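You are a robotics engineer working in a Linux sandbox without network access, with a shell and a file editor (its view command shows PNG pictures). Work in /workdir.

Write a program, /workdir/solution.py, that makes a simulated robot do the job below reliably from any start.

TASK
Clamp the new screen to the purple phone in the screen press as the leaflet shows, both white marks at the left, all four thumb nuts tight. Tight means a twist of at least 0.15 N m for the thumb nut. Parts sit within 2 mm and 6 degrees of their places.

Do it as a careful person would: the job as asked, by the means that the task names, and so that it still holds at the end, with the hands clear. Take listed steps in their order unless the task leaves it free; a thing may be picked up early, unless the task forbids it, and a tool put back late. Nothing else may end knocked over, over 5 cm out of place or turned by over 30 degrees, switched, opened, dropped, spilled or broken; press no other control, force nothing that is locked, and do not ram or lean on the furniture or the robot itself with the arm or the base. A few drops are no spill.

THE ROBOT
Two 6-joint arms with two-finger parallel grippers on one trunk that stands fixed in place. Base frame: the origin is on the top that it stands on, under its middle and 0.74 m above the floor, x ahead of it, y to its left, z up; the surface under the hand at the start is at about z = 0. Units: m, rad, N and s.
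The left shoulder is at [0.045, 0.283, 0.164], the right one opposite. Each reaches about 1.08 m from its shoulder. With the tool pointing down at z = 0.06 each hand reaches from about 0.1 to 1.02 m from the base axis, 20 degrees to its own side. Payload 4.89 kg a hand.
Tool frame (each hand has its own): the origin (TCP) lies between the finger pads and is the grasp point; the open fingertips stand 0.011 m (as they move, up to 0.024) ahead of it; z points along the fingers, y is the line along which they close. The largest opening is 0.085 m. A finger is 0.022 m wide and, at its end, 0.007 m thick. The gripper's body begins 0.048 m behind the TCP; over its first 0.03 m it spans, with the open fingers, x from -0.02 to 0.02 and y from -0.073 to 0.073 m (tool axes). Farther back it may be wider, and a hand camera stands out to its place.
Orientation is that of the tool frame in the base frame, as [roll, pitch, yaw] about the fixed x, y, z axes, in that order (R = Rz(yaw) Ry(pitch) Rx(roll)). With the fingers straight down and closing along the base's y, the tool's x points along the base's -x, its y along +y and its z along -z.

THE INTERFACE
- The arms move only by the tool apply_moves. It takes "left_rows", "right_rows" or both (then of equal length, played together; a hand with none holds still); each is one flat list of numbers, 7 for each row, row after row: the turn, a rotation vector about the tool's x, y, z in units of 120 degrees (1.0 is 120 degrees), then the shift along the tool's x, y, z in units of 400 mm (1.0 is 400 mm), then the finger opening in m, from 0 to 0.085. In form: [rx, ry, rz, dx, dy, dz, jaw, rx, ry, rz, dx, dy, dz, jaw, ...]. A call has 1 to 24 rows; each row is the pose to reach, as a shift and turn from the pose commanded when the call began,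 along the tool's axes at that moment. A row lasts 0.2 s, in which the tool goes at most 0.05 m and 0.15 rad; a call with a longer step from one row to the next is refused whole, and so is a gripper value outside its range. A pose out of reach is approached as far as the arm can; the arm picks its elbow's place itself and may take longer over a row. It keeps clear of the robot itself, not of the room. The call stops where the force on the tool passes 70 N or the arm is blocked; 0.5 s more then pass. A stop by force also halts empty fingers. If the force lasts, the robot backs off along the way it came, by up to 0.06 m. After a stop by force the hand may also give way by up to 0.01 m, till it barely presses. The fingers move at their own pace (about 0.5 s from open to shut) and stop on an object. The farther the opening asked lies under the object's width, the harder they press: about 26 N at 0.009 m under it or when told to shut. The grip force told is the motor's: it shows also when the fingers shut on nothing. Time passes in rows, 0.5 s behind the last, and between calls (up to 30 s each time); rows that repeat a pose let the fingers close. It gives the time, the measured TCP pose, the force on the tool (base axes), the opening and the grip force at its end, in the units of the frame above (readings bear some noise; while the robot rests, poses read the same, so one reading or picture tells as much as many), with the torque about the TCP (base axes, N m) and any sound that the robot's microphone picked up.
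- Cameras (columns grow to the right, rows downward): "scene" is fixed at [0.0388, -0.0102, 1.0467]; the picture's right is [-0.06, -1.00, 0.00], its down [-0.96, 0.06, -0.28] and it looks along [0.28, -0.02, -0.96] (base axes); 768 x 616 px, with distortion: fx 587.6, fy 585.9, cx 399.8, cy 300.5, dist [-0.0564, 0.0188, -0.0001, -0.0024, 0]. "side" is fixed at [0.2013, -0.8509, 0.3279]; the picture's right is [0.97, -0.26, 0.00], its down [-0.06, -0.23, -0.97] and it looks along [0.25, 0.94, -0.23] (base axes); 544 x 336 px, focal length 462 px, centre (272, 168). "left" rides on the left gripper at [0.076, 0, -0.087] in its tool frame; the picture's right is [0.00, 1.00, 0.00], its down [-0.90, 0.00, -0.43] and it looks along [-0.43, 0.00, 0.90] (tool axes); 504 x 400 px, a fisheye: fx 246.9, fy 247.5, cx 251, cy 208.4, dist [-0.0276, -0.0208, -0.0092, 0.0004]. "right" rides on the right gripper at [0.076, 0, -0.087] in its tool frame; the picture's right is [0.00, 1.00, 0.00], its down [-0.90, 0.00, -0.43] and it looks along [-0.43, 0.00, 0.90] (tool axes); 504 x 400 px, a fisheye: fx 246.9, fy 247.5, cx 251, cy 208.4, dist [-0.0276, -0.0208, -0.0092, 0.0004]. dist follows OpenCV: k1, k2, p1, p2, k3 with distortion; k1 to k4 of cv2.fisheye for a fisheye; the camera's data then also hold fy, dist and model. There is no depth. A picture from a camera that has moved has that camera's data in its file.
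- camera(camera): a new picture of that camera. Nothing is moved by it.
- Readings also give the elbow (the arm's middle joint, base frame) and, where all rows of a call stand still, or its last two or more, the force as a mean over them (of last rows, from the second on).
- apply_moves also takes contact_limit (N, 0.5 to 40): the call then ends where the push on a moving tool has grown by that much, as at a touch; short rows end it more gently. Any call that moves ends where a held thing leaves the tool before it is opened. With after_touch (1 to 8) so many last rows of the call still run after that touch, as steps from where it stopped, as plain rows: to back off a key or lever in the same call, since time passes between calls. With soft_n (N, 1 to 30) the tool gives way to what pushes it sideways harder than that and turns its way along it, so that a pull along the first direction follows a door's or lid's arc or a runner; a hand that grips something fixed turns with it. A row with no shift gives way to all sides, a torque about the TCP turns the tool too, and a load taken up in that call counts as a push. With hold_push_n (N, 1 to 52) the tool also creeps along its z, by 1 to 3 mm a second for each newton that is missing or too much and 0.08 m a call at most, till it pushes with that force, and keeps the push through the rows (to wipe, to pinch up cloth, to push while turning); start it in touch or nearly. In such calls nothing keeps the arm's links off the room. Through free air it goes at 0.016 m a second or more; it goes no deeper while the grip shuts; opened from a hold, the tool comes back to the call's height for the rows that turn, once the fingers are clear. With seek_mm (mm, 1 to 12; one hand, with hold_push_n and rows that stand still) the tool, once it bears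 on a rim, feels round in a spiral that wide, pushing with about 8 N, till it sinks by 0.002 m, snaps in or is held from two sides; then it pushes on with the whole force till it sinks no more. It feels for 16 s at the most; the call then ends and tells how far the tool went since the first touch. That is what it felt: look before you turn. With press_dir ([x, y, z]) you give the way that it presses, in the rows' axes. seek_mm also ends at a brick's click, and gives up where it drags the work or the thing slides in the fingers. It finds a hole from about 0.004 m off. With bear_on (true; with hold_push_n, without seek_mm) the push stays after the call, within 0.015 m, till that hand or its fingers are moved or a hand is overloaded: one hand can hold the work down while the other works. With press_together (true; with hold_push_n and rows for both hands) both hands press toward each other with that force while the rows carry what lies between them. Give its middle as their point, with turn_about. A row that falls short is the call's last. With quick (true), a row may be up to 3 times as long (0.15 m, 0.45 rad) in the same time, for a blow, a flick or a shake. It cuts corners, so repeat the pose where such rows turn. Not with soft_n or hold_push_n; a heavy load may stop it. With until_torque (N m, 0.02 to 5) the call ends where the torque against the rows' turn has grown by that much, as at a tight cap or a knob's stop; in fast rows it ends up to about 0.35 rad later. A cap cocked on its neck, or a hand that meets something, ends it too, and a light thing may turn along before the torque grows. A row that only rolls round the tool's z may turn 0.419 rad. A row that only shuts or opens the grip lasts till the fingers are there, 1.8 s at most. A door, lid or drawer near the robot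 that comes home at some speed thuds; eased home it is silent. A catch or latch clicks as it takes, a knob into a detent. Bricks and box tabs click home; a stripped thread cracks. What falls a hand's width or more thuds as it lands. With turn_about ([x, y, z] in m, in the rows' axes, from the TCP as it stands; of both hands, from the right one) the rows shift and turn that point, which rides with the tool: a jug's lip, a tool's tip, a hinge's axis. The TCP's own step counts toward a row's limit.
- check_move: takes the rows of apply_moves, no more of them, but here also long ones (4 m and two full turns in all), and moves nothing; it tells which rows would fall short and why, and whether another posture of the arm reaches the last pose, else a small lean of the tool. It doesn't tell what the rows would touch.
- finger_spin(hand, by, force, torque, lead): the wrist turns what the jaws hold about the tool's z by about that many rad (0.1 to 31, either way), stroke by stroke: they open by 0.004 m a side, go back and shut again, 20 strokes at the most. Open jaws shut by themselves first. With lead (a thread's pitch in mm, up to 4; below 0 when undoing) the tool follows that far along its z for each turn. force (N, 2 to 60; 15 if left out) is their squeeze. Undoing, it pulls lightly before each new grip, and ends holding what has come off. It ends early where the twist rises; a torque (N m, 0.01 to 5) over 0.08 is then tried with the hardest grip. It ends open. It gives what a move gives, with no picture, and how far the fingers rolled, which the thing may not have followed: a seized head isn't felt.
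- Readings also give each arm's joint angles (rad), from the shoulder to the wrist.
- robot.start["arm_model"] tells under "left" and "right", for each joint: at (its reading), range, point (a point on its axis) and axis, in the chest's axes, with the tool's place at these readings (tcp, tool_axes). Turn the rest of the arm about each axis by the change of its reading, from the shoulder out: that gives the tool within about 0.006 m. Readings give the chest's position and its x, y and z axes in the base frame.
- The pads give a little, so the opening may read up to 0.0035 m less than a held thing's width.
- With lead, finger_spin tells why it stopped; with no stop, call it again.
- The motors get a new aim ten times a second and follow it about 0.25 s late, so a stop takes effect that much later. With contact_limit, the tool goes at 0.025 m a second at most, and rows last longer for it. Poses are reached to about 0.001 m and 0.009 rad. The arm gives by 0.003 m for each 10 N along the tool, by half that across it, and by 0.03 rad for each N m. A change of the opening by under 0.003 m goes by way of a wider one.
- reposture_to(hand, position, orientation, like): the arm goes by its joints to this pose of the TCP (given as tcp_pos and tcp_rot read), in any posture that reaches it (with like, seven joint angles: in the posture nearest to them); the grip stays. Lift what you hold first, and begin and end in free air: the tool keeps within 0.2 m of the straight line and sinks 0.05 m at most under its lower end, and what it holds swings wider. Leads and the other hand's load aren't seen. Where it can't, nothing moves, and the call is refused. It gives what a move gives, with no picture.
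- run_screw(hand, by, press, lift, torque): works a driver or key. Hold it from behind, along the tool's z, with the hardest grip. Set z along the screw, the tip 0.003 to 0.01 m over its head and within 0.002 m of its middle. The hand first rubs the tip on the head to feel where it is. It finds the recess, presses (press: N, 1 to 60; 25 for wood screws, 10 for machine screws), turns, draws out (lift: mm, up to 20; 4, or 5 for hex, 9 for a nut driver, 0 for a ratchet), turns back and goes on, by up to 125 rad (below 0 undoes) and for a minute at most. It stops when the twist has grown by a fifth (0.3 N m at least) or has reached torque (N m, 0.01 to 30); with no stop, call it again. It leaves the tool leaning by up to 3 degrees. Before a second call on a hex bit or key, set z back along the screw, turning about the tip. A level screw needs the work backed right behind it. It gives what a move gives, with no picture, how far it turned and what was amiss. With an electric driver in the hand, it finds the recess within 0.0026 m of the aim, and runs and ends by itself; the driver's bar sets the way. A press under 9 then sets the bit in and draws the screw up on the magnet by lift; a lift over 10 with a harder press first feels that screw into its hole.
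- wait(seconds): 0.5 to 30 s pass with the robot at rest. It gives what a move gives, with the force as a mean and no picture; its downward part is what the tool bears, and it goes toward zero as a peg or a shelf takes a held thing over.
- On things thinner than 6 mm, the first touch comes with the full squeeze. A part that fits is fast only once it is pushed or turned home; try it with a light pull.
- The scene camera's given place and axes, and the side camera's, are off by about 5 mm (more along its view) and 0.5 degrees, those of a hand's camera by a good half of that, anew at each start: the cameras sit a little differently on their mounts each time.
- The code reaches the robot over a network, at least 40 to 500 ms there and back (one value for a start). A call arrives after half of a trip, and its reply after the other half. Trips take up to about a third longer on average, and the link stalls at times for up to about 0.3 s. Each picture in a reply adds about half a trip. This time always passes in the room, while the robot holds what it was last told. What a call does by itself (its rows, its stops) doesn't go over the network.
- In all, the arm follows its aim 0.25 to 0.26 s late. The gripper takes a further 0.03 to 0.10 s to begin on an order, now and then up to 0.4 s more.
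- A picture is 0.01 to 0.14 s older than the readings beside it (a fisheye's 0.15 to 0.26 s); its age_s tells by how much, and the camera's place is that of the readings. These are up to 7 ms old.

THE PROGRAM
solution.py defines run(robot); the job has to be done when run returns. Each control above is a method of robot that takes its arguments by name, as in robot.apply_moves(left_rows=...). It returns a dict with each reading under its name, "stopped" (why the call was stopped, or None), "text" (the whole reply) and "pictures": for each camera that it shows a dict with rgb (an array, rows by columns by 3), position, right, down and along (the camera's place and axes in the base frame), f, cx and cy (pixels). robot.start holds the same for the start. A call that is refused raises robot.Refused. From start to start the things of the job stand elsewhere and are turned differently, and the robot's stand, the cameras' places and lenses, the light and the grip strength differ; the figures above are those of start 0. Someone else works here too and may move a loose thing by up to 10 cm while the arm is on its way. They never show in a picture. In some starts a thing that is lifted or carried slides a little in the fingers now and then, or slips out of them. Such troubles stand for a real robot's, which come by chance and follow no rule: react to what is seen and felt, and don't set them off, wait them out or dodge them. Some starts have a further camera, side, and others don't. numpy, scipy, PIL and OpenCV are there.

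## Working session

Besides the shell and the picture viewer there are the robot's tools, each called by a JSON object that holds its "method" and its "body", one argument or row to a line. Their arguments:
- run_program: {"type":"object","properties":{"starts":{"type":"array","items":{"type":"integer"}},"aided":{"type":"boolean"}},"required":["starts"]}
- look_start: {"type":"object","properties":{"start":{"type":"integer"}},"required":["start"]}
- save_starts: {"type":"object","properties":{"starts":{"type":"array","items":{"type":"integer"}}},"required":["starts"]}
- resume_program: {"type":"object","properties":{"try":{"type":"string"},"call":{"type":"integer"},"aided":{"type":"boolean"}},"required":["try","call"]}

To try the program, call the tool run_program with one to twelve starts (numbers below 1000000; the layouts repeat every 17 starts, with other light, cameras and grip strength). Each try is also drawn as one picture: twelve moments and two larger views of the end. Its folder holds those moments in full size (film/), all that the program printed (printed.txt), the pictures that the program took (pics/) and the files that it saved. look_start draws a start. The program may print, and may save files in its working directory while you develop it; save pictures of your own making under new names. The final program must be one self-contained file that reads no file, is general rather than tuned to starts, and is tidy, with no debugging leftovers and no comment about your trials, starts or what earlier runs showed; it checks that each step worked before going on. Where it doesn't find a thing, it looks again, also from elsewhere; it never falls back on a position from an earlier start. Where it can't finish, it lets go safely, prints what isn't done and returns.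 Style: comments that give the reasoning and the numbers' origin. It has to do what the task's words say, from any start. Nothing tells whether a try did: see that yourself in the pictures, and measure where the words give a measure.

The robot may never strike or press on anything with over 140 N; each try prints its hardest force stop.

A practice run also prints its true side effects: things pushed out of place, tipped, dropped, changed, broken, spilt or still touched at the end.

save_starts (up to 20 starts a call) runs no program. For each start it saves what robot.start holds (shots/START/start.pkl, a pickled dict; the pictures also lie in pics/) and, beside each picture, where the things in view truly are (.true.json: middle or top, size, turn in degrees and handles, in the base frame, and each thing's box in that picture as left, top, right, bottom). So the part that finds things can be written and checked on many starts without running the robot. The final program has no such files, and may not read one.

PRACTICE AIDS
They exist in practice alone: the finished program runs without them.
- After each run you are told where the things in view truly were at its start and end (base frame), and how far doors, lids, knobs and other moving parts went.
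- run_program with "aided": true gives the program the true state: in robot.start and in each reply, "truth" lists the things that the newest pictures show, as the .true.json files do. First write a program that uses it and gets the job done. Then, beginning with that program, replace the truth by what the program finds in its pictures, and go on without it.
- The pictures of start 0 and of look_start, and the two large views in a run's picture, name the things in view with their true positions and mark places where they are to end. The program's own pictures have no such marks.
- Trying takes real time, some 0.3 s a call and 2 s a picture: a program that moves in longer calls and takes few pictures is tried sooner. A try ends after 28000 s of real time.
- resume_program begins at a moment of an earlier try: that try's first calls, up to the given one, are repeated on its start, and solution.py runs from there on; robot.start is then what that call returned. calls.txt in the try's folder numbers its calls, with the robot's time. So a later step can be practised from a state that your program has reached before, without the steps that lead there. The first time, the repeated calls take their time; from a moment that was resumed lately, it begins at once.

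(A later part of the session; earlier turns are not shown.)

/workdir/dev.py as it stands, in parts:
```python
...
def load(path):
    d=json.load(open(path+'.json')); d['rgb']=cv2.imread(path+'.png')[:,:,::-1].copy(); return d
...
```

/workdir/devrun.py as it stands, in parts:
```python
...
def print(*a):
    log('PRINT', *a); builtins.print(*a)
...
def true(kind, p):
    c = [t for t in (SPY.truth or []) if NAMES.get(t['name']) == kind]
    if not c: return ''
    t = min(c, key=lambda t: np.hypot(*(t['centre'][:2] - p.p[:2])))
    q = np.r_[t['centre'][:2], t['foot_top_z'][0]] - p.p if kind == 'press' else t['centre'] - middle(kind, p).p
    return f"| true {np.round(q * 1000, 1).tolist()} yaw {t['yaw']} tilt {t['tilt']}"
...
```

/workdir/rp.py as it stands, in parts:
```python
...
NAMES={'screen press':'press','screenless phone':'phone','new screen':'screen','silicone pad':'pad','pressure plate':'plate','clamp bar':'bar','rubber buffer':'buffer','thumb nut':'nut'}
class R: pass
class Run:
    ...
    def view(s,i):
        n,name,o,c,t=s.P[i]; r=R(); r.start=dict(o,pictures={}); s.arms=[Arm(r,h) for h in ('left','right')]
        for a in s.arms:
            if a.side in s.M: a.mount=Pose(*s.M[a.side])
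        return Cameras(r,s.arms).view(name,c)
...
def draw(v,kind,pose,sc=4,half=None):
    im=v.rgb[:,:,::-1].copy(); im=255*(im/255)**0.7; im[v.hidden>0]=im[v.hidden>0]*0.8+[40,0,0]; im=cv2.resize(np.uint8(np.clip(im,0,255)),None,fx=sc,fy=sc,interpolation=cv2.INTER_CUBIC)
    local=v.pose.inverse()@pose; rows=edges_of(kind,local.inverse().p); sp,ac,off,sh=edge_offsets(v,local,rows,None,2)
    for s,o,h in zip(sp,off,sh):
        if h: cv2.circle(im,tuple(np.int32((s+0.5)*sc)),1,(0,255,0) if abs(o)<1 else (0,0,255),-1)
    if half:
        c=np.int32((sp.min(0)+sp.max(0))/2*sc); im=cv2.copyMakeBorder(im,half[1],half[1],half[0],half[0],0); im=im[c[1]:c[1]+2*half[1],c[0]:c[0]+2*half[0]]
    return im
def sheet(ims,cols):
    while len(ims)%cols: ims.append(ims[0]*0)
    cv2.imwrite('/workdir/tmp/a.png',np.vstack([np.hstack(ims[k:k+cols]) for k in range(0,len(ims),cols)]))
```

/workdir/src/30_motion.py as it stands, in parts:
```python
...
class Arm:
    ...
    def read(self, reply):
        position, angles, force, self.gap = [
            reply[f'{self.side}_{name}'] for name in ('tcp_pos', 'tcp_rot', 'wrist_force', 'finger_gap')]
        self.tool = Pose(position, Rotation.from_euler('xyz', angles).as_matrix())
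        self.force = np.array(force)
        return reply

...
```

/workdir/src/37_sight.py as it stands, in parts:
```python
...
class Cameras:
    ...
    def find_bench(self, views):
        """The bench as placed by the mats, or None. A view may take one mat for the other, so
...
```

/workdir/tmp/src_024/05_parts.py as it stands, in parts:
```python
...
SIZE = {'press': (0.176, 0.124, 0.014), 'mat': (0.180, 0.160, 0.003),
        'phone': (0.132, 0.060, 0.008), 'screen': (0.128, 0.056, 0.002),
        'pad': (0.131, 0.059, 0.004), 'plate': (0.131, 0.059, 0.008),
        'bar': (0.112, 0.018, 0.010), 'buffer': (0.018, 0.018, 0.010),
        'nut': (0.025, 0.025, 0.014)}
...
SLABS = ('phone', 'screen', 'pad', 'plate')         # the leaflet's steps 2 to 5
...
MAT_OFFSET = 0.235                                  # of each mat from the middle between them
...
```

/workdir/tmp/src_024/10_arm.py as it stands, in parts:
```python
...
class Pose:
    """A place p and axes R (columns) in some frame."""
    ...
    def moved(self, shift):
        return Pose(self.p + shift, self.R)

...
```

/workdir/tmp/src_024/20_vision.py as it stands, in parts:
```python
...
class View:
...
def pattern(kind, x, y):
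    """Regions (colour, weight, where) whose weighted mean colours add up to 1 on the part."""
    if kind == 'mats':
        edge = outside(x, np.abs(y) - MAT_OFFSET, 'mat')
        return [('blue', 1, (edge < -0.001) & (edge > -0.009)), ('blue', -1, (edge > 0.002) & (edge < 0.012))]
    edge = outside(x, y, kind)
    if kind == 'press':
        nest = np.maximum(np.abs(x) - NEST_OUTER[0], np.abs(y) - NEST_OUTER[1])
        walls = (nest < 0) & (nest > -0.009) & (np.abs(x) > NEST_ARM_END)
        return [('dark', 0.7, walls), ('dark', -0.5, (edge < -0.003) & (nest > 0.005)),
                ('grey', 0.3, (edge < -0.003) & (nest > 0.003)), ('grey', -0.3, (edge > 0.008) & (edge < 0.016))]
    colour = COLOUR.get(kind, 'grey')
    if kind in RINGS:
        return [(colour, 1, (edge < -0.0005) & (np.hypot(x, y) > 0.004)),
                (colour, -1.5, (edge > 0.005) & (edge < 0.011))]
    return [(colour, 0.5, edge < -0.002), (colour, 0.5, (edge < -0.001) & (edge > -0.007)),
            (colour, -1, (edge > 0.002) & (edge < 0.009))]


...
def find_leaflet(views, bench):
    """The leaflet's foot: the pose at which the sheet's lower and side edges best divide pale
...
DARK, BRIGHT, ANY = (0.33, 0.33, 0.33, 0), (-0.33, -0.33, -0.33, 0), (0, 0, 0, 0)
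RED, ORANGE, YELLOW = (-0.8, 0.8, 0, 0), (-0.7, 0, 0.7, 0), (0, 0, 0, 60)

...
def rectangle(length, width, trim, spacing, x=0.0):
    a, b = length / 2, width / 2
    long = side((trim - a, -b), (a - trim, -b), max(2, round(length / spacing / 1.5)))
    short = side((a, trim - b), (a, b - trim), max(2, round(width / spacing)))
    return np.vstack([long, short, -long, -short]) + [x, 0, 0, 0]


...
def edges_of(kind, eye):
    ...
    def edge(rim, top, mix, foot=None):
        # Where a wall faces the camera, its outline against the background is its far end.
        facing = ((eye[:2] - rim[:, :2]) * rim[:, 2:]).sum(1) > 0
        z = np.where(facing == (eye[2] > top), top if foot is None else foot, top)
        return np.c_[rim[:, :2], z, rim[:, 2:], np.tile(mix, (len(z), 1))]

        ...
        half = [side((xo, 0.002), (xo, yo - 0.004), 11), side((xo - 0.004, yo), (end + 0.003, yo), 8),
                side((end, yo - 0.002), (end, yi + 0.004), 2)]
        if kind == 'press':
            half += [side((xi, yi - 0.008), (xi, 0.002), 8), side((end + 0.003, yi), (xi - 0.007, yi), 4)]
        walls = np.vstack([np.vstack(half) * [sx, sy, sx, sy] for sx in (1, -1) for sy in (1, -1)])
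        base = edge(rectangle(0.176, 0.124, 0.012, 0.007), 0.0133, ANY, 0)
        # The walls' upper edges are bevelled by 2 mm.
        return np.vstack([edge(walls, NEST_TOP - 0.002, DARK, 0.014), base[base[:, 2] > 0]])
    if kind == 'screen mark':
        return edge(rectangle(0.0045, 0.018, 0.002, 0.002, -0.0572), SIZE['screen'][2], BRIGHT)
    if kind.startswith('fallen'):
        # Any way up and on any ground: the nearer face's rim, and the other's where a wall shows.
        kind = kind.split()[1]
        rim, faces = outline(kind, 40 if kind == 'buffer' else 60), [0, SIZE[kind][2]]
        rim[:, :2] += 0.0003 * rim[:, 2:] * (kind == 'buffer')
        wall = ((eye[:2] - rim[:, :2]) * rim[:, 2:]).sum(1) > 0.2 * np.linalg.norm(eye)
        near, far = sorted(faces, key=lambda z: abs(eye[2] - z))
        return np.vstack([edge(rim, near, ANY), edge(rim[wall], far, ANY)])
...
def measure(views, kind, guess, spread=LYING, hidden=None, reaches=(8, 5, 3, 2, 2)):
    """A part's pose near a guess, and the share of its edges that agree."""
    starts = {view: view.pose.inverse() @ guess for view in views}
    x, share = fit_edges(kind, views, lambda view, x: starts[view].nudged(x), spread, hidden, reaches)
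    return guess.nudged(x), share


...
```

```bash
cd /workdir && export OMP_NUM_THREADS=1; python3 - <<'E'
import json,glob
for s in (0,1,17,20):
    f=glob.glob(f'shots/{s}/pics/*scene*.true.json') or glob.glob(f'shots/{s}/**/*scene*true.json',recursive=True)
    T=json.load(open(f[0]))
    T=T if isinstance(T,list) else T.get('things',T)
    print(s,[(t['name'],t.get('centre'),t.get('yaw')) for t in T])
E
head -40 runs/025_start17*/log.txt | cut -c1-220
```

```text
0 [('screen press', [0.357, 0.058, 0.032], -98.0), ('screenless phone', [0.288, 0.285, 0.016], -90.0), ('new screen', [0.382, 0.285, 0.013], -90.0), ('silicone pad', [0.288, -0.181, 0.014], -93.0), ('pressure plate', [0.377, -0.175, 0.016], -92.0), ('clamp bar', [0.166, 0.083, 0.005], 18.0), ('clamp bar', [0.212, -0.143, 0.005], -1.0), ('rubber buffer', [0.147, 0.26, 0.005], -9.0), ('rubber buffer', [0.496, 0.398, 0.005], -124.0), ('rubber buffer', [0.547, 0.281, 0.005], 107.0), ('rubber buffer', [0.675, 0.285, 0.005], 6.0), ('thumb nut', [0.473, -0.056, 0.007], -49.0), ('thumb nut', [0.425, -0.07, 0.007], 1.0), ('thumb nut', [0.485, -0.182, 0.007], 83.0), ('thumb nut', [0.437, -0.314, 0.007], 161.0), ('lid', [0.672, -0.32, 0.116], -94.0)]
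1 [('screen press', [0.333, 0.008, 0.032], -87.0), ('screenless phone', [0.239, 0.232, 0.016], -100.0), ('new screen', [0.332, 0.235, 0.013], -90.0), ('silicone pad', [0.238, -0.235, 0.014], -90.0), ('pressure plate', [0.33, -0.238, 0.016], -93.0), ('clamp bar', [0.121, 0.103, 0.005], 119.0), ('clamp bar', [0.092, -0.04, 0.005], -169.0), ('rubber buffer', [0.428, 0.141, 0.005], 85.0), ('rubber buffer', [0.441, 0.035, 0.005], 169.0), ('rubber buffer', [0.416, 0.202, 0.005], 154.0), ('rubber buffer', [0.146, 0.02, 0.005], 64.0), ('thumb nut', [0.435, -0.073, 0.007], -128.0), ('thumb nut', [0.367, -0.126, 0.007], 90.0), ('thumb nut', [0.41, -0.235, 0.007], 96.0), ('thumb nut', [0.445, -0.138, 0.007], 52.0), ('lid', [0.622, -0.37, 0.116], -94.0)]
17 [('screen press', [0.357, 0.058, 0.032], -98.0), ('screenless phone', [0.288, 0.285, 0.016], -90.0), ('new screen', [0.382, 0.285, 0.013], -90.0), ('silicone pad', [0.288, -0.182, 0.014], -93.0), ('pressure plate', [0.377, -0.175, 0.016], -92.0), ('clamp bar', [0.166, 0.083, 0.005], 18.0), ('clamp bar', [0.212, -0.143, 0.005], -1.0), ('rubber buffer', [0.147, 0.26, 0.005], -9.0), ('rubber buffer', [0.496, 0.398, 0.005], -124.0), ('rubber buffer', [0.547, 0.281, 0.005], 107.0), ('rubber buffer', [0.675, 0.285, 0.005], 6.0), ('thumb nut', [0.473, -0.056, 0.007], -49.0), ('thumb nut', [0.425, -0.07, 0.007], 1.0), ('thumb nut', [0.484, -0.182, 0.007], 83.0), ('thumb nut', [0.436, -0.314, 0.007], 161.0), ('lid', [0.671, -0.32, 0.116], -94.0)]
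20 [('screen press', [0.365, 0.082, 0.032], -90.0), ('screenless phone', [0.288, 0.285, 0.016], -90.0), ('new screen', [0.382, 0.285, 0.013], -90.0), ('silicone pad', [0.288, -0.185, 0.014], -90.0), ('pressure plate', [0.382, -0.185, 0.016], -90.0), ('clamp bar', [0.272, 0.412, 0.005], -78.0), ('clamp bar', [0.136, 0.194, 0.005], -3.0), ('rubber buffer', [0.509, 0.147, 0.005], -42.0), ('rubber buffer', [0.488, 0.315, 0.005], 56.0), ('rubber buffer', [0.232, 0.141, 0.005], 16.0), ('rubber buffer', [0.467, 0.178, 0.005], -151.0), ('thumb nut', [0.346, -0.052, 0.007], 71.0), ('thumb nut', [0.44, -0.054, 0.007], -111.0), ('thumb nut', [0.543, -0.233, 0.007], -127.0), ('thumb nut', [0.494, -0.131, 0.007], 102.0), ('wash bottle', [0.65, 0.549, 0.105], -120.0)]
  notice (4.3s) plate[377, -170]0.74 screen[381, 294]0.69 phone[289, 294]0.67 pad[285, -174]0.87 bar[212, -136]0.97 bar[164, 95]0.95 buffer[147, 269]1.00 buffer[499, 405]1.00 buffer[549, 289]1.00 buffer[679, 291]0.98 nut
  notice (4.5s) plate[377, -170]0.74 screen[381, 294]0.69 phone[289, 294]0.67 pad[285, -174]0.87 bar[212, -136]0.97 bar[164, 95]0.95 buffer[147, 269]1.00 nut[434, -306]0.99 nut[424, -62]0.98 nut[484, -176]0.98 nut[76, -1
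  notice (4.1s) screen[381, 294]0.69 phone[289, 294]0.67 bar[212, -136]0.97 bar[164, 95]0.95 buffer[147, 269]1.00 nut[76, -10]0.55 nut[488, 594]0.55 nut[337, 135]0.52 buffer[497, 401]1.00 buffer[549, 283]1.00 buffer[679,
#1 t=23.2 apply l n=11  p=[355.2, 57.1, 119.1] r=[3.138, -0.002, 2.361] F=[-0.6, -0.2, 0.2] T=[0.01, 0.0, -0.01] gap=0.0851 0.0  {"left joints allow a turn about the tool's z of": [2.793, -3.142]}
#2 t=24.3 wait l n=0 {'seconds': 0.5} p=[355.6, 57.2, 119.3] r=[3.14, -0.002, 2.353] F=[0.0, 0.7, 0.2] T=[-0.01, 0.01, -0.02] gap=0.0851 0.1  
#3 camera left pic 0
#4 t=27.6 apply l n=13  p=[356.5, 56.4, 121.6] r=[-3.138, 0.002, -2.348] F=[-0.1, -0.1, 0.9] T=[0.02, -0.01, 0.0] gap=0.0851 0.1  {"left joints allow a turn about the tool's z of": [4.363, -1.571]}
#5 t=28.7 wait l n=0 {'seconds': 0.5} p=[356.5, 56.4, 121.6] r=[-3.138, 0.002, -2.351] F=[0.7, -0.1, -0.3] T=[0.02, -0.01, 0.01] gap=0.0851 0.0  
#6 camera left pic 1
#7 t=33.9 apply l n=22  p=[356.4, 56.1, 118.9] r=[-3.142, 0.003, 1.156] F=[-0.4, 0.9, 0.6] T=[-0.02, -0.01, 0.0] gap=0.0851 0.0  {"left joints allow a turn about the tool's z of": [1.571, -4.363]}
#8 t=35.2 apply l n=3  p=[356.5, 57.4, 119.3] r=[3.141, 0.003, 0.791] F=[-0.5, 0.8, 0.4] T=[0.0, 0.01, -0.05] gap=0.0851 0.0  {"left joints allow a turn about the tool's z of": [1.222, -4.712]}
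#9 t=36.3 wait l n=0 {'seconds': 0.5} p=[356.5, 57.4, 119.3] r=[-3.141, 0.004, 0.794] F=[-1.2, 0.0, -0.2] T=[-0.02, 0.01, 0.01] gap=0.0851 0.0  
#10 camera left pic 2
  CALIB left 3 share 0.93 [357.0, 57.7, 0.0] 81.9 tilt 0.0 mount [-1.2 -0.5  4.2] [12.8  0.9  0.8] | true [-0.0, 0.3, -0.0] yaw -98.0 tilt 0
  label -0.278
  label -0.133
  label -0.289
  notice (1.7s) nut[337, 135]0.52 nut[421, -66]0.95
  notice (1.7s) nut[337, 135]0.52 nut[421, -69]1.00
  notice (1.6s) nut[337, 135]0.52 nut[425, -68]0.98
#11 t=46.7 apply l n=11  p=[542.0, 282.8, 404.2] r=[-3.14, 0.002, 1.381] F=[0.7, 0.2, -1.0] T=[0.0, 0.01, 0.0] gap=0.0851 0.0  {"left joints allow a turn about the tool's z of": [1.222, -4.712]}
#12 t=49.5 apply r n=11  p=[355.2, 59.1, 121.4] r=[-3.14, 0.0, -2.358] F=[0.0, 0.4, 0.5] T=[-0.01, 0.02, 0.01] gap=0.0853 0.0  {"right joints allow a turn about the tool's z of": [2.967, -2.967]}
#13 t=50.5 wait r n=0 {'seconds': 0.5} p=[355.4, 58.9, 121.5] r=[3.14, 0.0, -2.359] F=[-0.6, 0.2, 0.5] T=[0.0, 0.0, 0.01] gap=0.0853 0.1  
#14 camera right pic 3
#15 t=54.0 apply r n=13  p=[359.8, 56.9, 118.4] r=[-3.141, 0.0, 2.361] F=[1.1, -0.8, 0.3] T=[-0.03, -0.03, 0.02] gap=0.0853 0.0  {"right joints allow a turn about the tool's z of": [1.396, -4.538]}
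#16 t=55.0 wait r n=0 {'seconds': 0.5} p=[359.8, 56.9, 118.4] r=[-3.141, 0.0, 2.36] F=[-0.9, -0.3, 0.0] T=[0.0, 0.0, 0.02] gap=0.0853 0.0  
#17 camera right pic 4
#18 t=60.3 apply r n=22  p=[357.0, 56.3, 121.1] r=[-3.14, -0.003, -1.161] F=[0.0, -0.8, 0.0] T=[0.02, 0.0, -0.02] gap=0.0853 0.1  {"right joints allow a turn about the tool's z of": [4.189, -1.745]}
#19 t=61.6 apply r n=3  p=[357.0, 58.4, 118.2] r=[3.14, 0.004, -0.785] F=[-0.6, 0.4, 0.0] T=[0.04, 0.0, 0.03] gap=0.0853 0.1  {"right joints allow a turn about the tool's z of": [4.538, -1.396]}
#20 t=62.6 wait r n=0 {'seconds': 0.5} p=[357.1, 58.5, 118.2] r=[3.142, 0.004, -0.787] F=[0.1, 0.2, -0.3] T=[0.02, 0.0, -0.03] gap=0.0853 0.1  
#21 camera right pic 5
  CALIB right 3 share 0.95 [357.1, 57.6, -0.0] -97.9 tilt 0.0 mount [-4.5 -0.6 -1.7] [1.1 2.3 1.9] | true [-0.1, 0.4, 0.0] yaw -98.0 tilt 0
  notice (1.8s) nut[337, 135]0.52 nut[422, -69]0.99
  notice (1.8s) nut[337, 135]0.52 nut[422, -67]0.96
  notice (1.7s) nut[425, -70]1.00 nut[325, 132]0.52
== fit phone
  picking (0.1s) phone 0.65 right lean 0.00 roll -0.00 open 0.074 at [ 0.   0.  16.4] direct True
#22 t=72.5 apply r n=7  p=[290.3, 294.8, 115.4] r=[-3.141, -0.002, -1.572] F=[1.2, -0.2, 0.5] T=[0.03, 0.06, 0.0] gap=0.0739 0.2  {"right joints allow a turn about the tool's z of": [3.491, -2.443]}
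#23 t=73.6 wait r n=0 {'seconds': 0.5} p=[290.4, 294.5, 115.6] r=[-3.141, -0.002, -1.572] F=[0.3, -0.3, 1.1] T=[-0.04, 0.0, 0.0] gap=0.0739 0.1  
#24 camera right pic 6
```

```bash
cd /workdir && export OMP_NUM_THREADS=1 && rm -rf tmp/src_025 && cp -r src tmp/src_025 && python3 - <<'E'
import re
def sub(f,a,b,n=1):
    s=open(f).read(); assert s.count(a)>=1,(f,a); assert n!=1 or s.count(a)==1,(f,a,s.count(a)); open(f,'w').write(s.replace(a,b))
sub('src/20_vision.py',"RED, ORANGE, YELLOW = (-0.8, 0.8, 0, 0), (-0.7, 0, 0.7, 0), (0, 0, 0, 60)",
"RED, ORANGE, BLUE, YELLOW = (-0.8, 0.8, 0, 0), (-0.7, 0, 0.7, 0), (0.7, 0, -0.7, 0), (0, 0, 0, 60)")
sub('src/20_vision.py',"    if kind == 'screen mark':\n","""    if kind == 'mats':
        rim = rectangle(*SIZE['mat'][:2], 0.012, 0.008)
        return edge(np.vstack([rim + [0, y, 0, 0] for y in (-MAT_OFFSET, MAT_OFFSET)]), SIZE['mat'][2], BLUE, 0)
    if kind == 'screen mark':
""")
E
cat > t14.py <<'E'
from rp import *
for name in sorted(glob.glob('runs/025_*')+glob.glob('runs/024_*')):
    name=name.split('/')[1]; r=Run(name+'') 
    T=r.P[0][4]
    import re
    lay=int(name.split('start')[1])%17
    S=json.load(open(glob.glob(f'shots/{lay}/pics/*scene*.true.json')[0])); S=S if isinstance(S,list) else S.get('things',S)
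    c=np.array([t['centre'][:2] for t in S if NAMES.get(t['name']) in SLABS])
    c0=c.mean(0)
    out=[]
    for ids in ((0,1,2),(3,4,5)):
        views=[r.view(i) for i in ids]
        for d in ([0.010,0.010],[-0.010,0.008],[0.0,-0.012]):
            p,sh=measure(views,'mats',Pose([*(c0+d),0]),(0.01,0.01)+(1e-5,)*4,reaches=(14,10,6,3,2))
            out.append(f'{np.round(p.p[:2]*1000,1)}{sh:.2f}')
    print(name,len(c),np.round(c0*1000),' '.join(out))
E
timeout 500 python3 t14.py
```

```text
024_start15 4 [335.  49.] [337.7  47. ]0.69 [337.7  47. ]0.69 [337.7  47. ]0.69 [339.1  48.4]0.69 [327.1  48.4]0.34 [339.1  48.4]0.69
024_start2 4 [334. -48.] [338.3 -52.4]0.71 [338.3 -52.4]0.71 [338.3 -52.4]0.71 [336.6 -55.5]0.65 [336.6 -55.5]0.65 [336.6 -55.6]0.65
024_start61 4 [284.  -0.] [285.    1.7]0.72 [285.    1.7]0.72 [285.    1.7]0.72 [284.5  -1.4]0.64 [284.5  -1.4]0.64 [284.5  -1.4]0.64
024_start62 4 [334. -49.] [321.7 -41.2]0.35 [321.5 -41.2]0.35 [321.6 -41.2]0.35 [334.3 -48.8]0.64 [334.3 -48.8]0.64 [334.3 -49.1]0.66
024_start63 4 [285.  99.] [284.5 101.2]0.67 [284.5 101.2]0.67 [284.5 101.1]0.67 [284.5 101.1]0.77 [284.5 101.1]0.77 [284.5 101.1]0.77
024_start64 4 [286. 101.] [285.1 100.4]0.84 [285.1 100.3]0.84 [285.2 100. ]0.83 [286.1  98.7]0.56 [286.1  98.7]0.56 [286.1  98.7]0.56
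024_start66 4 [335.  49.] [334.9  49.1]0.78 [334.9  49.1]0.79 [334.9  49.1]0.77 [335.1  48.9]0.79 [335.1  48.9]0.79 [335.1  48.9]0.79
024_start67 4 [336. 145.] [334.8 150.6]0.89 [334.8 150.6]0.89 [334.8 150.6]0.89 [334.9 150.8]0.73 [334.9 150.8]0.73 [334.9 150.7]0.75
025_start17 4 [334.  53.] [334.5  51.3]0.75 [334.5  51.3]0.75 [334.5  51.3]0.75 [335.   48.5]0.76 [335.   48.5]0.76 [335.   48.5]0.76
025_start20 4 [335.  50.] [334.5  51. ]0.73 [334.5  51. ]0.73 [334.5  50.9]0.73 [335.2  51.2]0.71 [335.2  51.2]0.71 [335.2  51.1]0.71
025_start22 4 [334. -53.] [334.9 -48.5]0.80 [334.9 -48.5]0.80 [334.9 -48.5]0.80 [334.7 -51.3]0.85 [334.7 -51.3]0.85 [334.7 -51.3]0.85
025_start26 4 [334.  48.] [335.3  50.8]0.80 [335.3  50.8]0.81 [335.3  50.8]0.80 [334.6  50.6]0.82 [334.6  50.6]0.82 [334.6  50.6]0.82
025_start35 4 [285.  -2.] [284.9   1.1]0.61 [284.9   1.1]0.62 [284.9   1. ]0.62 [285.   -2.1]0.73 [285.   -2.1]0.73 [285.   -2.1]0.73
025_start70 4 [334. -48.] [334.9 -48.9]0.80 [334.9 -48.9]0.79 [334.9 -48.9]0.80 [334.3 -52.2]0.50 [334.3 -52.2]0.50 [334.3 -52.2]0.49
025_start72 4 [332. 350.] [334.8 350.2]0.82 [334.8 350.1]0.84 [334.8 349.5]0.74 [334.7 350. ]0.84 [334.7 350. ]0.83 [334.7 349.6]0.82
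025_start74 4 [336.  50.] [334.2  50.7]0.73 [334.2  50.7]0.73 [334.2  50.6]0.73 [335.1  50.6]0.82 [335.1  50.6]0.82 [335.1  50.6]0.82
025_start75 4 [285. 349.] [284.7 351.4]0.74 [284.6 351.4]0.73 [284.6 351.4]0.73 [285.1 351.4]0.76 [285.1 351.4]0.76 [285.1 351.4]0.76
025_start76 4 [336.  50.] [331.7  39.8]0.68 [331.7  39.8]0.68 [331.7  39.8]0.68 [335.5  51.3]0.71 [335.5  51.3]0.72 [335.5  51.3]0.72
025_start82 4 [335.  48.] [334.5  51.2]0.65 [334.5  51.2]0.65 [334.5  51.2]0.65 [334.8  50.9]0.79 [334.7  50.8]0.80 [334.8  49.6]0.80
025_start84 4 [336. 145.] [335.4 150.6]0.87 [335.4 150.6]0.88 [335.4 150.6]0.88 [336.  150.1]0.63 [336.  150.1]0.64 [336. 150.]0.66
```

```bash
cd /workdir && export OMP_NUM_THREADS=1 && for s in 025_start76 024_start62 024_start2 024_start15; do echo $s; grep -n -E "CALIB|camera|PRINT" runs/$s/log.txt | head -12 | cut -c1-200; done
cat > t15.py <<'E'
from rp import *
ims=[]
for name,ids,c in (('025_start76',(0,1,2),(0.335,0.05)),('024_start62',(0,1,2),(0.335,-0.05))):
    r=Run(name)
    for i in ids: ims.append(draw(r.view(i),'mats',Pose([*c,0]),sc=1))
sheet(ims,3)
E
python3 t15.py
```

```text
025_start76
4:#4 camera scene pic 0
6:#6 camera left pic 1
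8:#8 camera right pic 2
14:#11 camera left pic 3
17:#14 camera left pic 4
21:#18 camera left pic 5
22:  CALIB left 3 share 0.91 [361.0, 60.3, -0.0] 73.8 tilt 0.0 mount [ 2.8  2.7 -2.6] [ 6.2 -1.1 -1.8] | true [-0.0, -0.3, 0.0] yaw 74.0 tilt 0
32:#22 camera right pic 6
35:#25 camera right pic 7
39:#29 camera right pic 8
40:  CALIB right 3 share 0.95 [361.1, 60.4, -0.0] 74.1 tilt 0.0 mount [ 2.5  2.7 -1.1] [ 4.7  0.5 -1.1] | true [-0.1, -0.4, 0.0] yaw 74.0 tilt 0
47:#32 camera right pic 9
024_start62
4:#4 camera scene pic 0
6:#6 camera left pic 1
8:#8 camera right pic 2
14:#11 camera left pic 3
17:#14 camera left pic 4
21:#18 camera left pic 5
22:  CALIB left 3 share 0.98 [360.0, -49.8, -0.0] 90.3 tilt 0.0 mount [-0.1  0.9 -9. ] [ 5.3 -4.3 -2.1] | true [-0.0, -0.2, 0.0] yaw -90.0 tilt 0
33:#23 camera right pic 6
36:#26 camera right pic 7
40:#30 camera right pic 8
41:  CALIB right 3 share 0.95 [360.0, -50.0, -0.0] -89.7 tilt 0.0 mount [-0.3  3.6 -0.4] [10.9  4.9  2.4] | true [-0.0, -0.0, 0.0] yaw -90.0 tilt 0
49:#33 camera left pic 9
024_start2
7:#3 camera left pic 0
15:#6 camera left pic 1
32:#21 camera left pic 2
35:#23 camera left pic 3
47:#34 camera left pic 4
62:#48 camera left pic 5
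75:#60 camera left pic 6
88:#72 camera left pic 7
100:#83 camera left pic 8
113:#95 camera left pic 9
118:#99 camera left pic 10
123:#103 camera left pic 11
024_start15
7:#3 camera left pic 0
15:#6 camera left pic 1
31:#20 camera left pic 2
34:#22 camera left pic 3
48:#35 camera left pic 4
62:#48 camera left pic 5
74:#59 camera left pic 6
87:#71 camera left pic 7
101:#84 camera left pic 8
113:#95 camera left pic 9
125:#106 camera left pic 10
138:#118 camera left pic 11Traceback (most recent call last):
  File "/workdir/t15.py", line 6, in <module>
    sheet(ims,3)
    ~~~~~^^^^^^^
  File "/workdir/rp.py", line 29, in sheet
    cv2.imwrite('/workdir/tmp/a.png',np.vstack([np.hstack(ims[k:k+cols]) for k in range(0,len(ims),cols)]))
                                                ~~~~~~~~~^^^^^^^^^^^^^^^
    return _nx.concatenate(arrs, 1, dtype=dtype, casting=casting)
           ~~~~~~~~~~~~~~~^^^^^^^^^^^^^^^^^^^^^^^^^^^^^^^^^^^^^^^
ValueError: all the input array dimensions except for the concatenation axis must match exactly, but along dimension 0, the array at index 0 has size 616 and the array at index 1 has size 400
```

View /workdir/tmp/a.png

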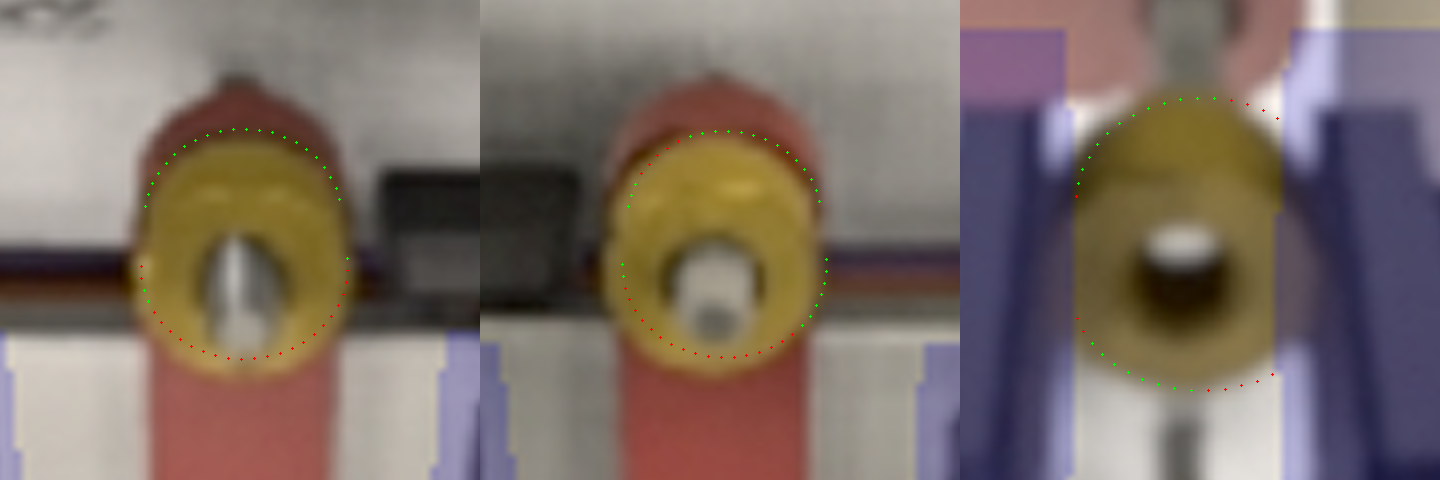

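```bash
cd /workdir && cat t13.py; grep -n -E "^==|PRINT|picking|rescuing|dragging|examine|resting" runs/025_start17/log.txt | cut -c1-200 | sed -n 1,70p
```

```text
exec(open('/workdir/rp.py').read())
r=R(); r.start=dict(left_tcp_pos=[.4643,.1291,.5598],left_tcp_rot=[-3.135,-0.003,1.695],left_wrist_force=[0,0,0],left_finger_gap=.085,right_tcp_pos=[.4062,.1172,.1159],right_tcp_rot=[-3.133,.801,2.217],right_wrist_force=[0,0,0],right_finger_gap=.056)
arms=[Arm(r,'left'),Arm(r,'right')]; L,Rr=arms
b=Bench(Pose([.329,-.054,0]),Pose.flat(.502,-.024,0,-.017)); b.press=Pose.flat(.321,-.046,0,np.radians(-100))
pl=Planner(b,arms); ch=Chooser(b,pl)
scr=Pose([.4349,.0784,.0046],turn(UP*np.radians(126.6))@turn([np.pi,0,0])); tool=Pose([.4062,.1182,.0205],Rr.tool.R)
Rr.load=Part('screen',tool.inverse()@scr); Rr.opening=0
b.fitted=[Part('phone',Pose.flat(0,0,.014))]
b.loose=[Part(k,Pose.flat(x,y,0,a)) for k,x,y,a in [('bar',.102,.043,1.0),('bar',.182,-.151,1.5),('buffer',.437,.358,0),('buffer',.465,.213,0),('buffer',.337,.088,0),('nut',.454,-.13,0),('nut',.47,-.174,0),('nut',.482,-.3,0)]]
rel,rest=ch.resting_place(Rr,[b.press@Pose.flat(0,0,.021)]); print(rel.p,rest.p)
way=way_up(rel@Rr.load.pose.inverse(),UP,Rr.load); goal=Rr.link.config(way[-1]); print(way[-1].p,way[-1].R[:,2],goal,Rr.config,L.config)
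hand=pl.hand(Rr); print('slack',pl.margins(Rr,goal,hand,False),pl.margins(Rr,goal,hand,True),pl.margins(Rr,Rr.config,hand,True))
rt=pl.route(Rr,goal,False); print(rt); print(pl.route(Rr,goal,True))
need=pl.swept(Rr,rt,way); print(pl.refuges(L,*need))
c,rad=Rr.link.balls(goal,hand); o,orad=pl.body(L); d=np.linalg.norm(c[0][:,None]-o,axis=-1)-rad[:,None]-orad; i,j=np.unravel_index(d.argmin(),d.shape); print(i,j,d.min(),c[0][i],o[j])
36:== fit phone
37:  picking (0.1s) phone 0.65 right lean 0.00 roll -0.00 open 0.074 at [ 0.   0.  16.4] direct True
45:  picking (0.1s) phone 0.60 right lean 0.00 roll -0.00 open 0.074 at [ 0.  -0.  16.4] direct True
59:PRINT Trouble: the phone slipped out of the fingers
60:== recover 
61:== fit phone
100:  examine (10.1s) phone [341.5, 168.8, 21.1] -84.3 tilt 16.1 askew True | true [0.3, 0.1, 1.1] yaw -84.0 tilt 16
101:  rescuing (1.1s) phone 0.08 left lean -0.00 roll -0.06 open 0.074 at [ 0.  -0.  11.9] direct False
111:== set_down 
112:  resting_place (0.1s) [288.3, 294.7, 12.0] -90.0 tilt 0.0 rest [288.3, 294.7, 12.0] -90.0 tilt 0.0
134:  examine (5.4s) phone [287.8, 296.2, 11.5] -89.8 tilt 0.0 askew False | true [0.2, -0.2, 0.5] yaw -90.0 tilt 0
135:  picking (0.1s) phone 0.79 left lean 0.00 roll 0.00 open 0.074 at [-0.  -0.  16.4] direct True
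172:== fit screen
173:  picking (0.0s) screen 0.13 left lean 0.00 roll -0.00 open 0.070 at [ 0.   0.  16.8] direct True
181:  picking (0.0s) screen 0.14 left lean 0.00 roll 0.00 open 0.070 at [-0.  -0.  16.8] direct True
196:PRINT Trouble: the screen slipped out of the fingers
197:== recover 
198:== fit screen
233:  examine (7.3s) screen [455.3, 232.5, -0.3] -92.0 tilt 0.0 askew False | true [-0.3, -0.5, 0.3] yaw -92.0 tilt 0
234:  picking (0.2s) screen 3.31 left lean -0.55 roll 0.00 open 0.070 at [ 7.3  0.  20.3] direct True
240:PRINT Trouble: the fingers shut to 0.0000 m, which is not the width of the screen
241:== recover 
244:== fit screen
258:  examine (3.8s) screen [452.9, 230.7, -0.3] -90.1 tilt 0.0 askew False | true [0.1, 0.3, 0.3] yaw -90.0 tilt 0
259:  picking (0.2s) screen 3.25 left lean 0.55 roll -0.00 open 0.070 at [-7.3 -0.  20.3] direct True
265:PRINT Trouble: the fingers shut to 0.0003 m, which is not the width of the screen
266:== recover 
269:== fit screen
284:  examine (3.6s) screen [456.2, 230.5, -0.4] -90.4 tilt 0.0 askew False | true [-0.2, -0.5, 0.4] yaw -90.0 tilt 0
285:  picking (0.2s) screen 3.45 left lean 0.55 roll 0.00 open 0.070 at [-7.3  0.  20.3] direct True
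292:PRINT Trouble: the fingers shut to 0.0004 m, which is not the width of the screen
293:== recover 
296:== fit screen
312:  examine (3.4s) screen [452.9, 231.4, -0.4] -90.1 tilt 0.0 askew False | true [0.1, -0.4, 0.4] yaw -90.0 tilt 0
313:  picking (0.2s) screen 3.37 left lean -0.55 roll -0.00 open 0.070 at [ 7.3  0.  20.3] direct True
319:PRINT Trouble: the fingers shut to 0.0000 m, which is not the width of the screen
320:== recover 
323:== fit screen
337:  examine (3.8s) screen [452.9, 231.7, -0.3] -90.1 tilt 0.0 askew False | true [0.1, 0.3, 0.3] yaw -90.0 tilt 0
338:  picking (0.2s) screen 3.69 right lean -0.55 roll 0.00 open 0.070 at [ 7.3 -0.  20.3] direct True
348:PRINT Trouble: the fingers shut to 0.0001 m, which is not the width of the screen
349:== recover 
352:== fit screen
369:  examine (4.3s) screen [453.3, 233.3, -0.3] -90.0 tilt 0.0 askew False | true [-0.3, -0.3, 0.3] yaw -90.0 tilt 0
370:  picking (0.3s) screen 3.67 right lean 0.55 roll 0.00 open 0.070 at [-7.3  0.  20.3] direct True
378:PRINT Trouble: the fingers shut to 0.0000 m, which is not the width of the screen
379:== recover 
382:== fit screen
398:  examine (3.7s) screen [452.8, 234.0, -0.3] -90.1 tilt 0.0 askew False | true [0.2, -0.0, 0.3] yaw -90.0 tilt 0
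399:  picking (0.2s) screen 4.24 left lean -0.55 roll 0.00 open 0.070 at [ 7.3 -0.  20.3] direct True
406:PRINT Trouble: the fingers shut to 0.0000 m, which is not the width of the screen
407:PRINT Giving up: 8 tries failed. Not done: fit the screen (1 to go), fit the pad (1 to go), fit the plate (1 to go), fit the bar (2 to go), fit the buffer (4 to go), fit the nut (4 to go), tighten
408:== recover 
```

```bash
cd /workdir && grep -n -E "^==|PRINT|picking|rescuing|dragging|examine|resting" runs/025_start22/log.txt | cut -c1-200 | tail -32; echo; grep -n -E "^==|PRINT|picking|rescuing|dragging|examine|resting" runs/025_start26/log.txt | cut -c1-200 | tail -24
```

```text
245:== set_down 
246:  resting_place (0.1s) [376.0, 181.4, 12.0] 90.0 tilt 0.0 rest [376.0, 181.4, 12.0] 90.0 tilt 0.0
269:  examine (4.3s) screen [376.1, 180.8, 12.1] -90.1 tilt 0.0 askew False | true [-0.1, 0.2, -0.1] yaw -90.0 tilt 0
270:  picking (0.1s) screen 0.16 left lean 0.00 roll 0.00 open 0.070 at [-0.  -0.  16.8] direct True
287:PRINT Trouble: the screen slipped out of the fingers
288:== recover 
289:== fit screen
326:  examine (7.6s) screen [434.9, 78.4, 4.6] 126.6 tilt 180.0 askew True | true [0.1, -0.4, -0.6] yaw -53.0 tilt 178
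327:  rescuing (1.3s) screen 6.78 right lean -0.80 roll 0.00 open 0.070 at [-22.4   0.   45.1] direct False
341:== set_down 
342:  resting_place (1.9s) [96.2, 153.6, 63.3] 45.0 tilt 81.5 rest [134.0, 191.4, 0.0] 45.0 tilt 0.0
344:PRINT Trouble: no clear way for the right arm
345:== recover 
346:== set_down 
347:  resting_place (1.9s) [96.2, 153.6, 63.3] 45.0 tilt 81.5 rest [134.0, 191.4, 0.0] 45.0 tilt 0.0
348:PRINT Trouble: no clear way for the right arm
349:== recover 
350:== set_down 
351:  resting_place (2.1s) [96.2, 153.6, 63.3] 45.0 tilt 81.5 rest [134.0, 191.4, 0.0] 45.0 tilt 0.0
352:PRINT Trouble: no clear way for the right arm
353:== recover 
354:== set_down 
355:  resting_place (1.6s) [96.2, 153.6, 63.3] 45.0 tilt 81.5 rest [134.0, 191.4, 0.0] 45.0 tilt 0.0
356:PRINT Trouble: no clear way for the right arm
357:== recover 
358:== set_down 
359:  resting_place (1.9s) [96.2, 153.6, 63.3] 45.0 tilt 81.5 rest [134.0, 191.4, 0.0] 45.0 tilt 0.0
360:PRINT Trouble: no clear way for the right arm
361:PRINT Giving up: 8 tries failed. Not done: fit the screen (1 to go), fit the pad (1 to go), fit the plate (1 to go), fit the bar (2 to go), fit the buffer (4 to go), fit the nut (4 to go), tighten
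362:== recover 
363:== set_down 
364:  resting_place (1.7s) [96.2, 153.6, 63.3] 45.0 tilt 81.5 rest [134.0, 191.4, 0.0] 45.0 tilt 0.0

1531:  examine (3.2s) nut [536.8, 109.2, 14.1] 54.4 tilt 180.0 askew True | true [0.2, -0.2, -0.1] yaw 51.0 tilt 180
1532:  rescuing (2.5s) none
1533:  dragging (1.1s) none
1534:PRINT Trouble: no arm can reach the nut
1535:== recover 
1536:== fit nut
1552:  examine (3.5s) nut [536.8, 109.1, 14.0] -123.0 tilt 180.0 askew True | true [0.2, -0.1, -0.0] yaw 51.0 tilt 180
1553:  rescuing (3.3s) none
1554:  dragging (0.9s) none
1555:PRINT Trouble: no arm can reach the nut
1556:== recover 
1557:== fit nut
1573:  examine (3.2s) nut [536.8, 109.0, 14.0] 79.6 tilt 180.0 askew True | true [0.2, 0.0, -0.0] yaw 51.0 tilt 180
1574:  rescuing (3.1s) none
1575:  dragging (1.0s) none
1576:PRINT Trouble: no arm can reach the nut
1577:== recover 
1578:== fit nut
1594:  examine (3.6s) nut [536.8, 108.9, 14.0] -56.2 tilt 180.0 askew True | true [0.2, 0.1, -0.0] yaw 51.0 tilt 180
1595:  rescuing (2.9s) none
1596:  dragging (0.9s) none
1597:PRINT Trouble: no arm can reach the nut
1598:PRINT Giving up: 8 tries failed. Not done: fit the nut (1 to go), tighten the nuts.
1599:== recover 
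```

```bash
cd /workdir && export OMP_NUM_THREADS=1 && cat > t16.py <<'E'
from rp import *
for s in (17,20,22,26,35):
    r=Run(f'025_start{s}'); rb=R(); rb.start=pickle.load(open(f'shots/{s}/start.pkl','rb'))
    arms=[Arm(rb,h) for h in ('left','right')]; cam=Cameras(rb,arms)
    views={n:cam.view(n,rb.start['pictures'][n]) for n in cam.names}
    b=cam.find_bench(views)
    if b is None: print(s,'none'); continue
    l0=find_leaflet(views.values(),b.frame)
    cal=[r.view(i) for i in range(6)]
    f,sh=measure(cal,'mats',b.frame,(0.01,0.01)+(1e-5,)*4,reaches=(14,10,6,3,2))
    for a in arms: a.mount=Pose(*r.M[a.side])
    hv=[views['left'],views['right']]
    P=lambda p: None if p is None else f'{np.round(p.p[:2]*1000)} {np.degrees(p.yaw):.1f}'
    print(s,'frame',P(b.frame),'->',P(f),'leaflet',P(l0),'moved along',P(l0.moved(f.p-b.frame.p)),'start hands',P(find_leaflet(hv,f)),'calib',P(find_leaflet(cal,f)),'both',P(find_leaflet(hv+cal,f)))
E
timeout 500 python3 t16.py
```

```text
17 frame [335.  60.] 0.0 -> [335.  51.] 0.0 leaflet [519.  14.] -1.4 moved along [519.   5.] -1.4 start hands [518.  11.] -2.1 calib [521.  11.] -2.1 both [518.  11.] -1.4
20 frame [341.  48.] 0.0 -> [335.  51.] 0.0 leaflet [544.  48.] -0.7 moved along [538.  51.] -0.7 start hands [542.  47.] 0.0 calib [545.  51.] -0.7 both [545.  51.] 0.0
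22 frame [329. -54.] 0.0 -> [335. -50.] 0.0 leaflet [502. -24.] -0.7 moved along [508. -20.] -0.7 start hands [502. -20.] -0.7 calib [508. -16.] -1.4 both [505. -20.] -1.4
26 frame [329.  49.] 0.0 -> [335.  51.] -0.0 leaflet [543.  49.] -1.4 moved along [549.  51.] -1.4 start hands [545.  51.] -1.4 calib [545.  47.] 0.0 both [545.  51.] -1.4
35 frame [285.  -2.] 0.0 -> [285.   1.] -0.0 leaflet [479.  44.] -0.7 moved along [479.  47.] -0.7 start hands [479.  45.] 0.0 calib [485.  51.] -1.4 both [482.  45.] -0.7
```

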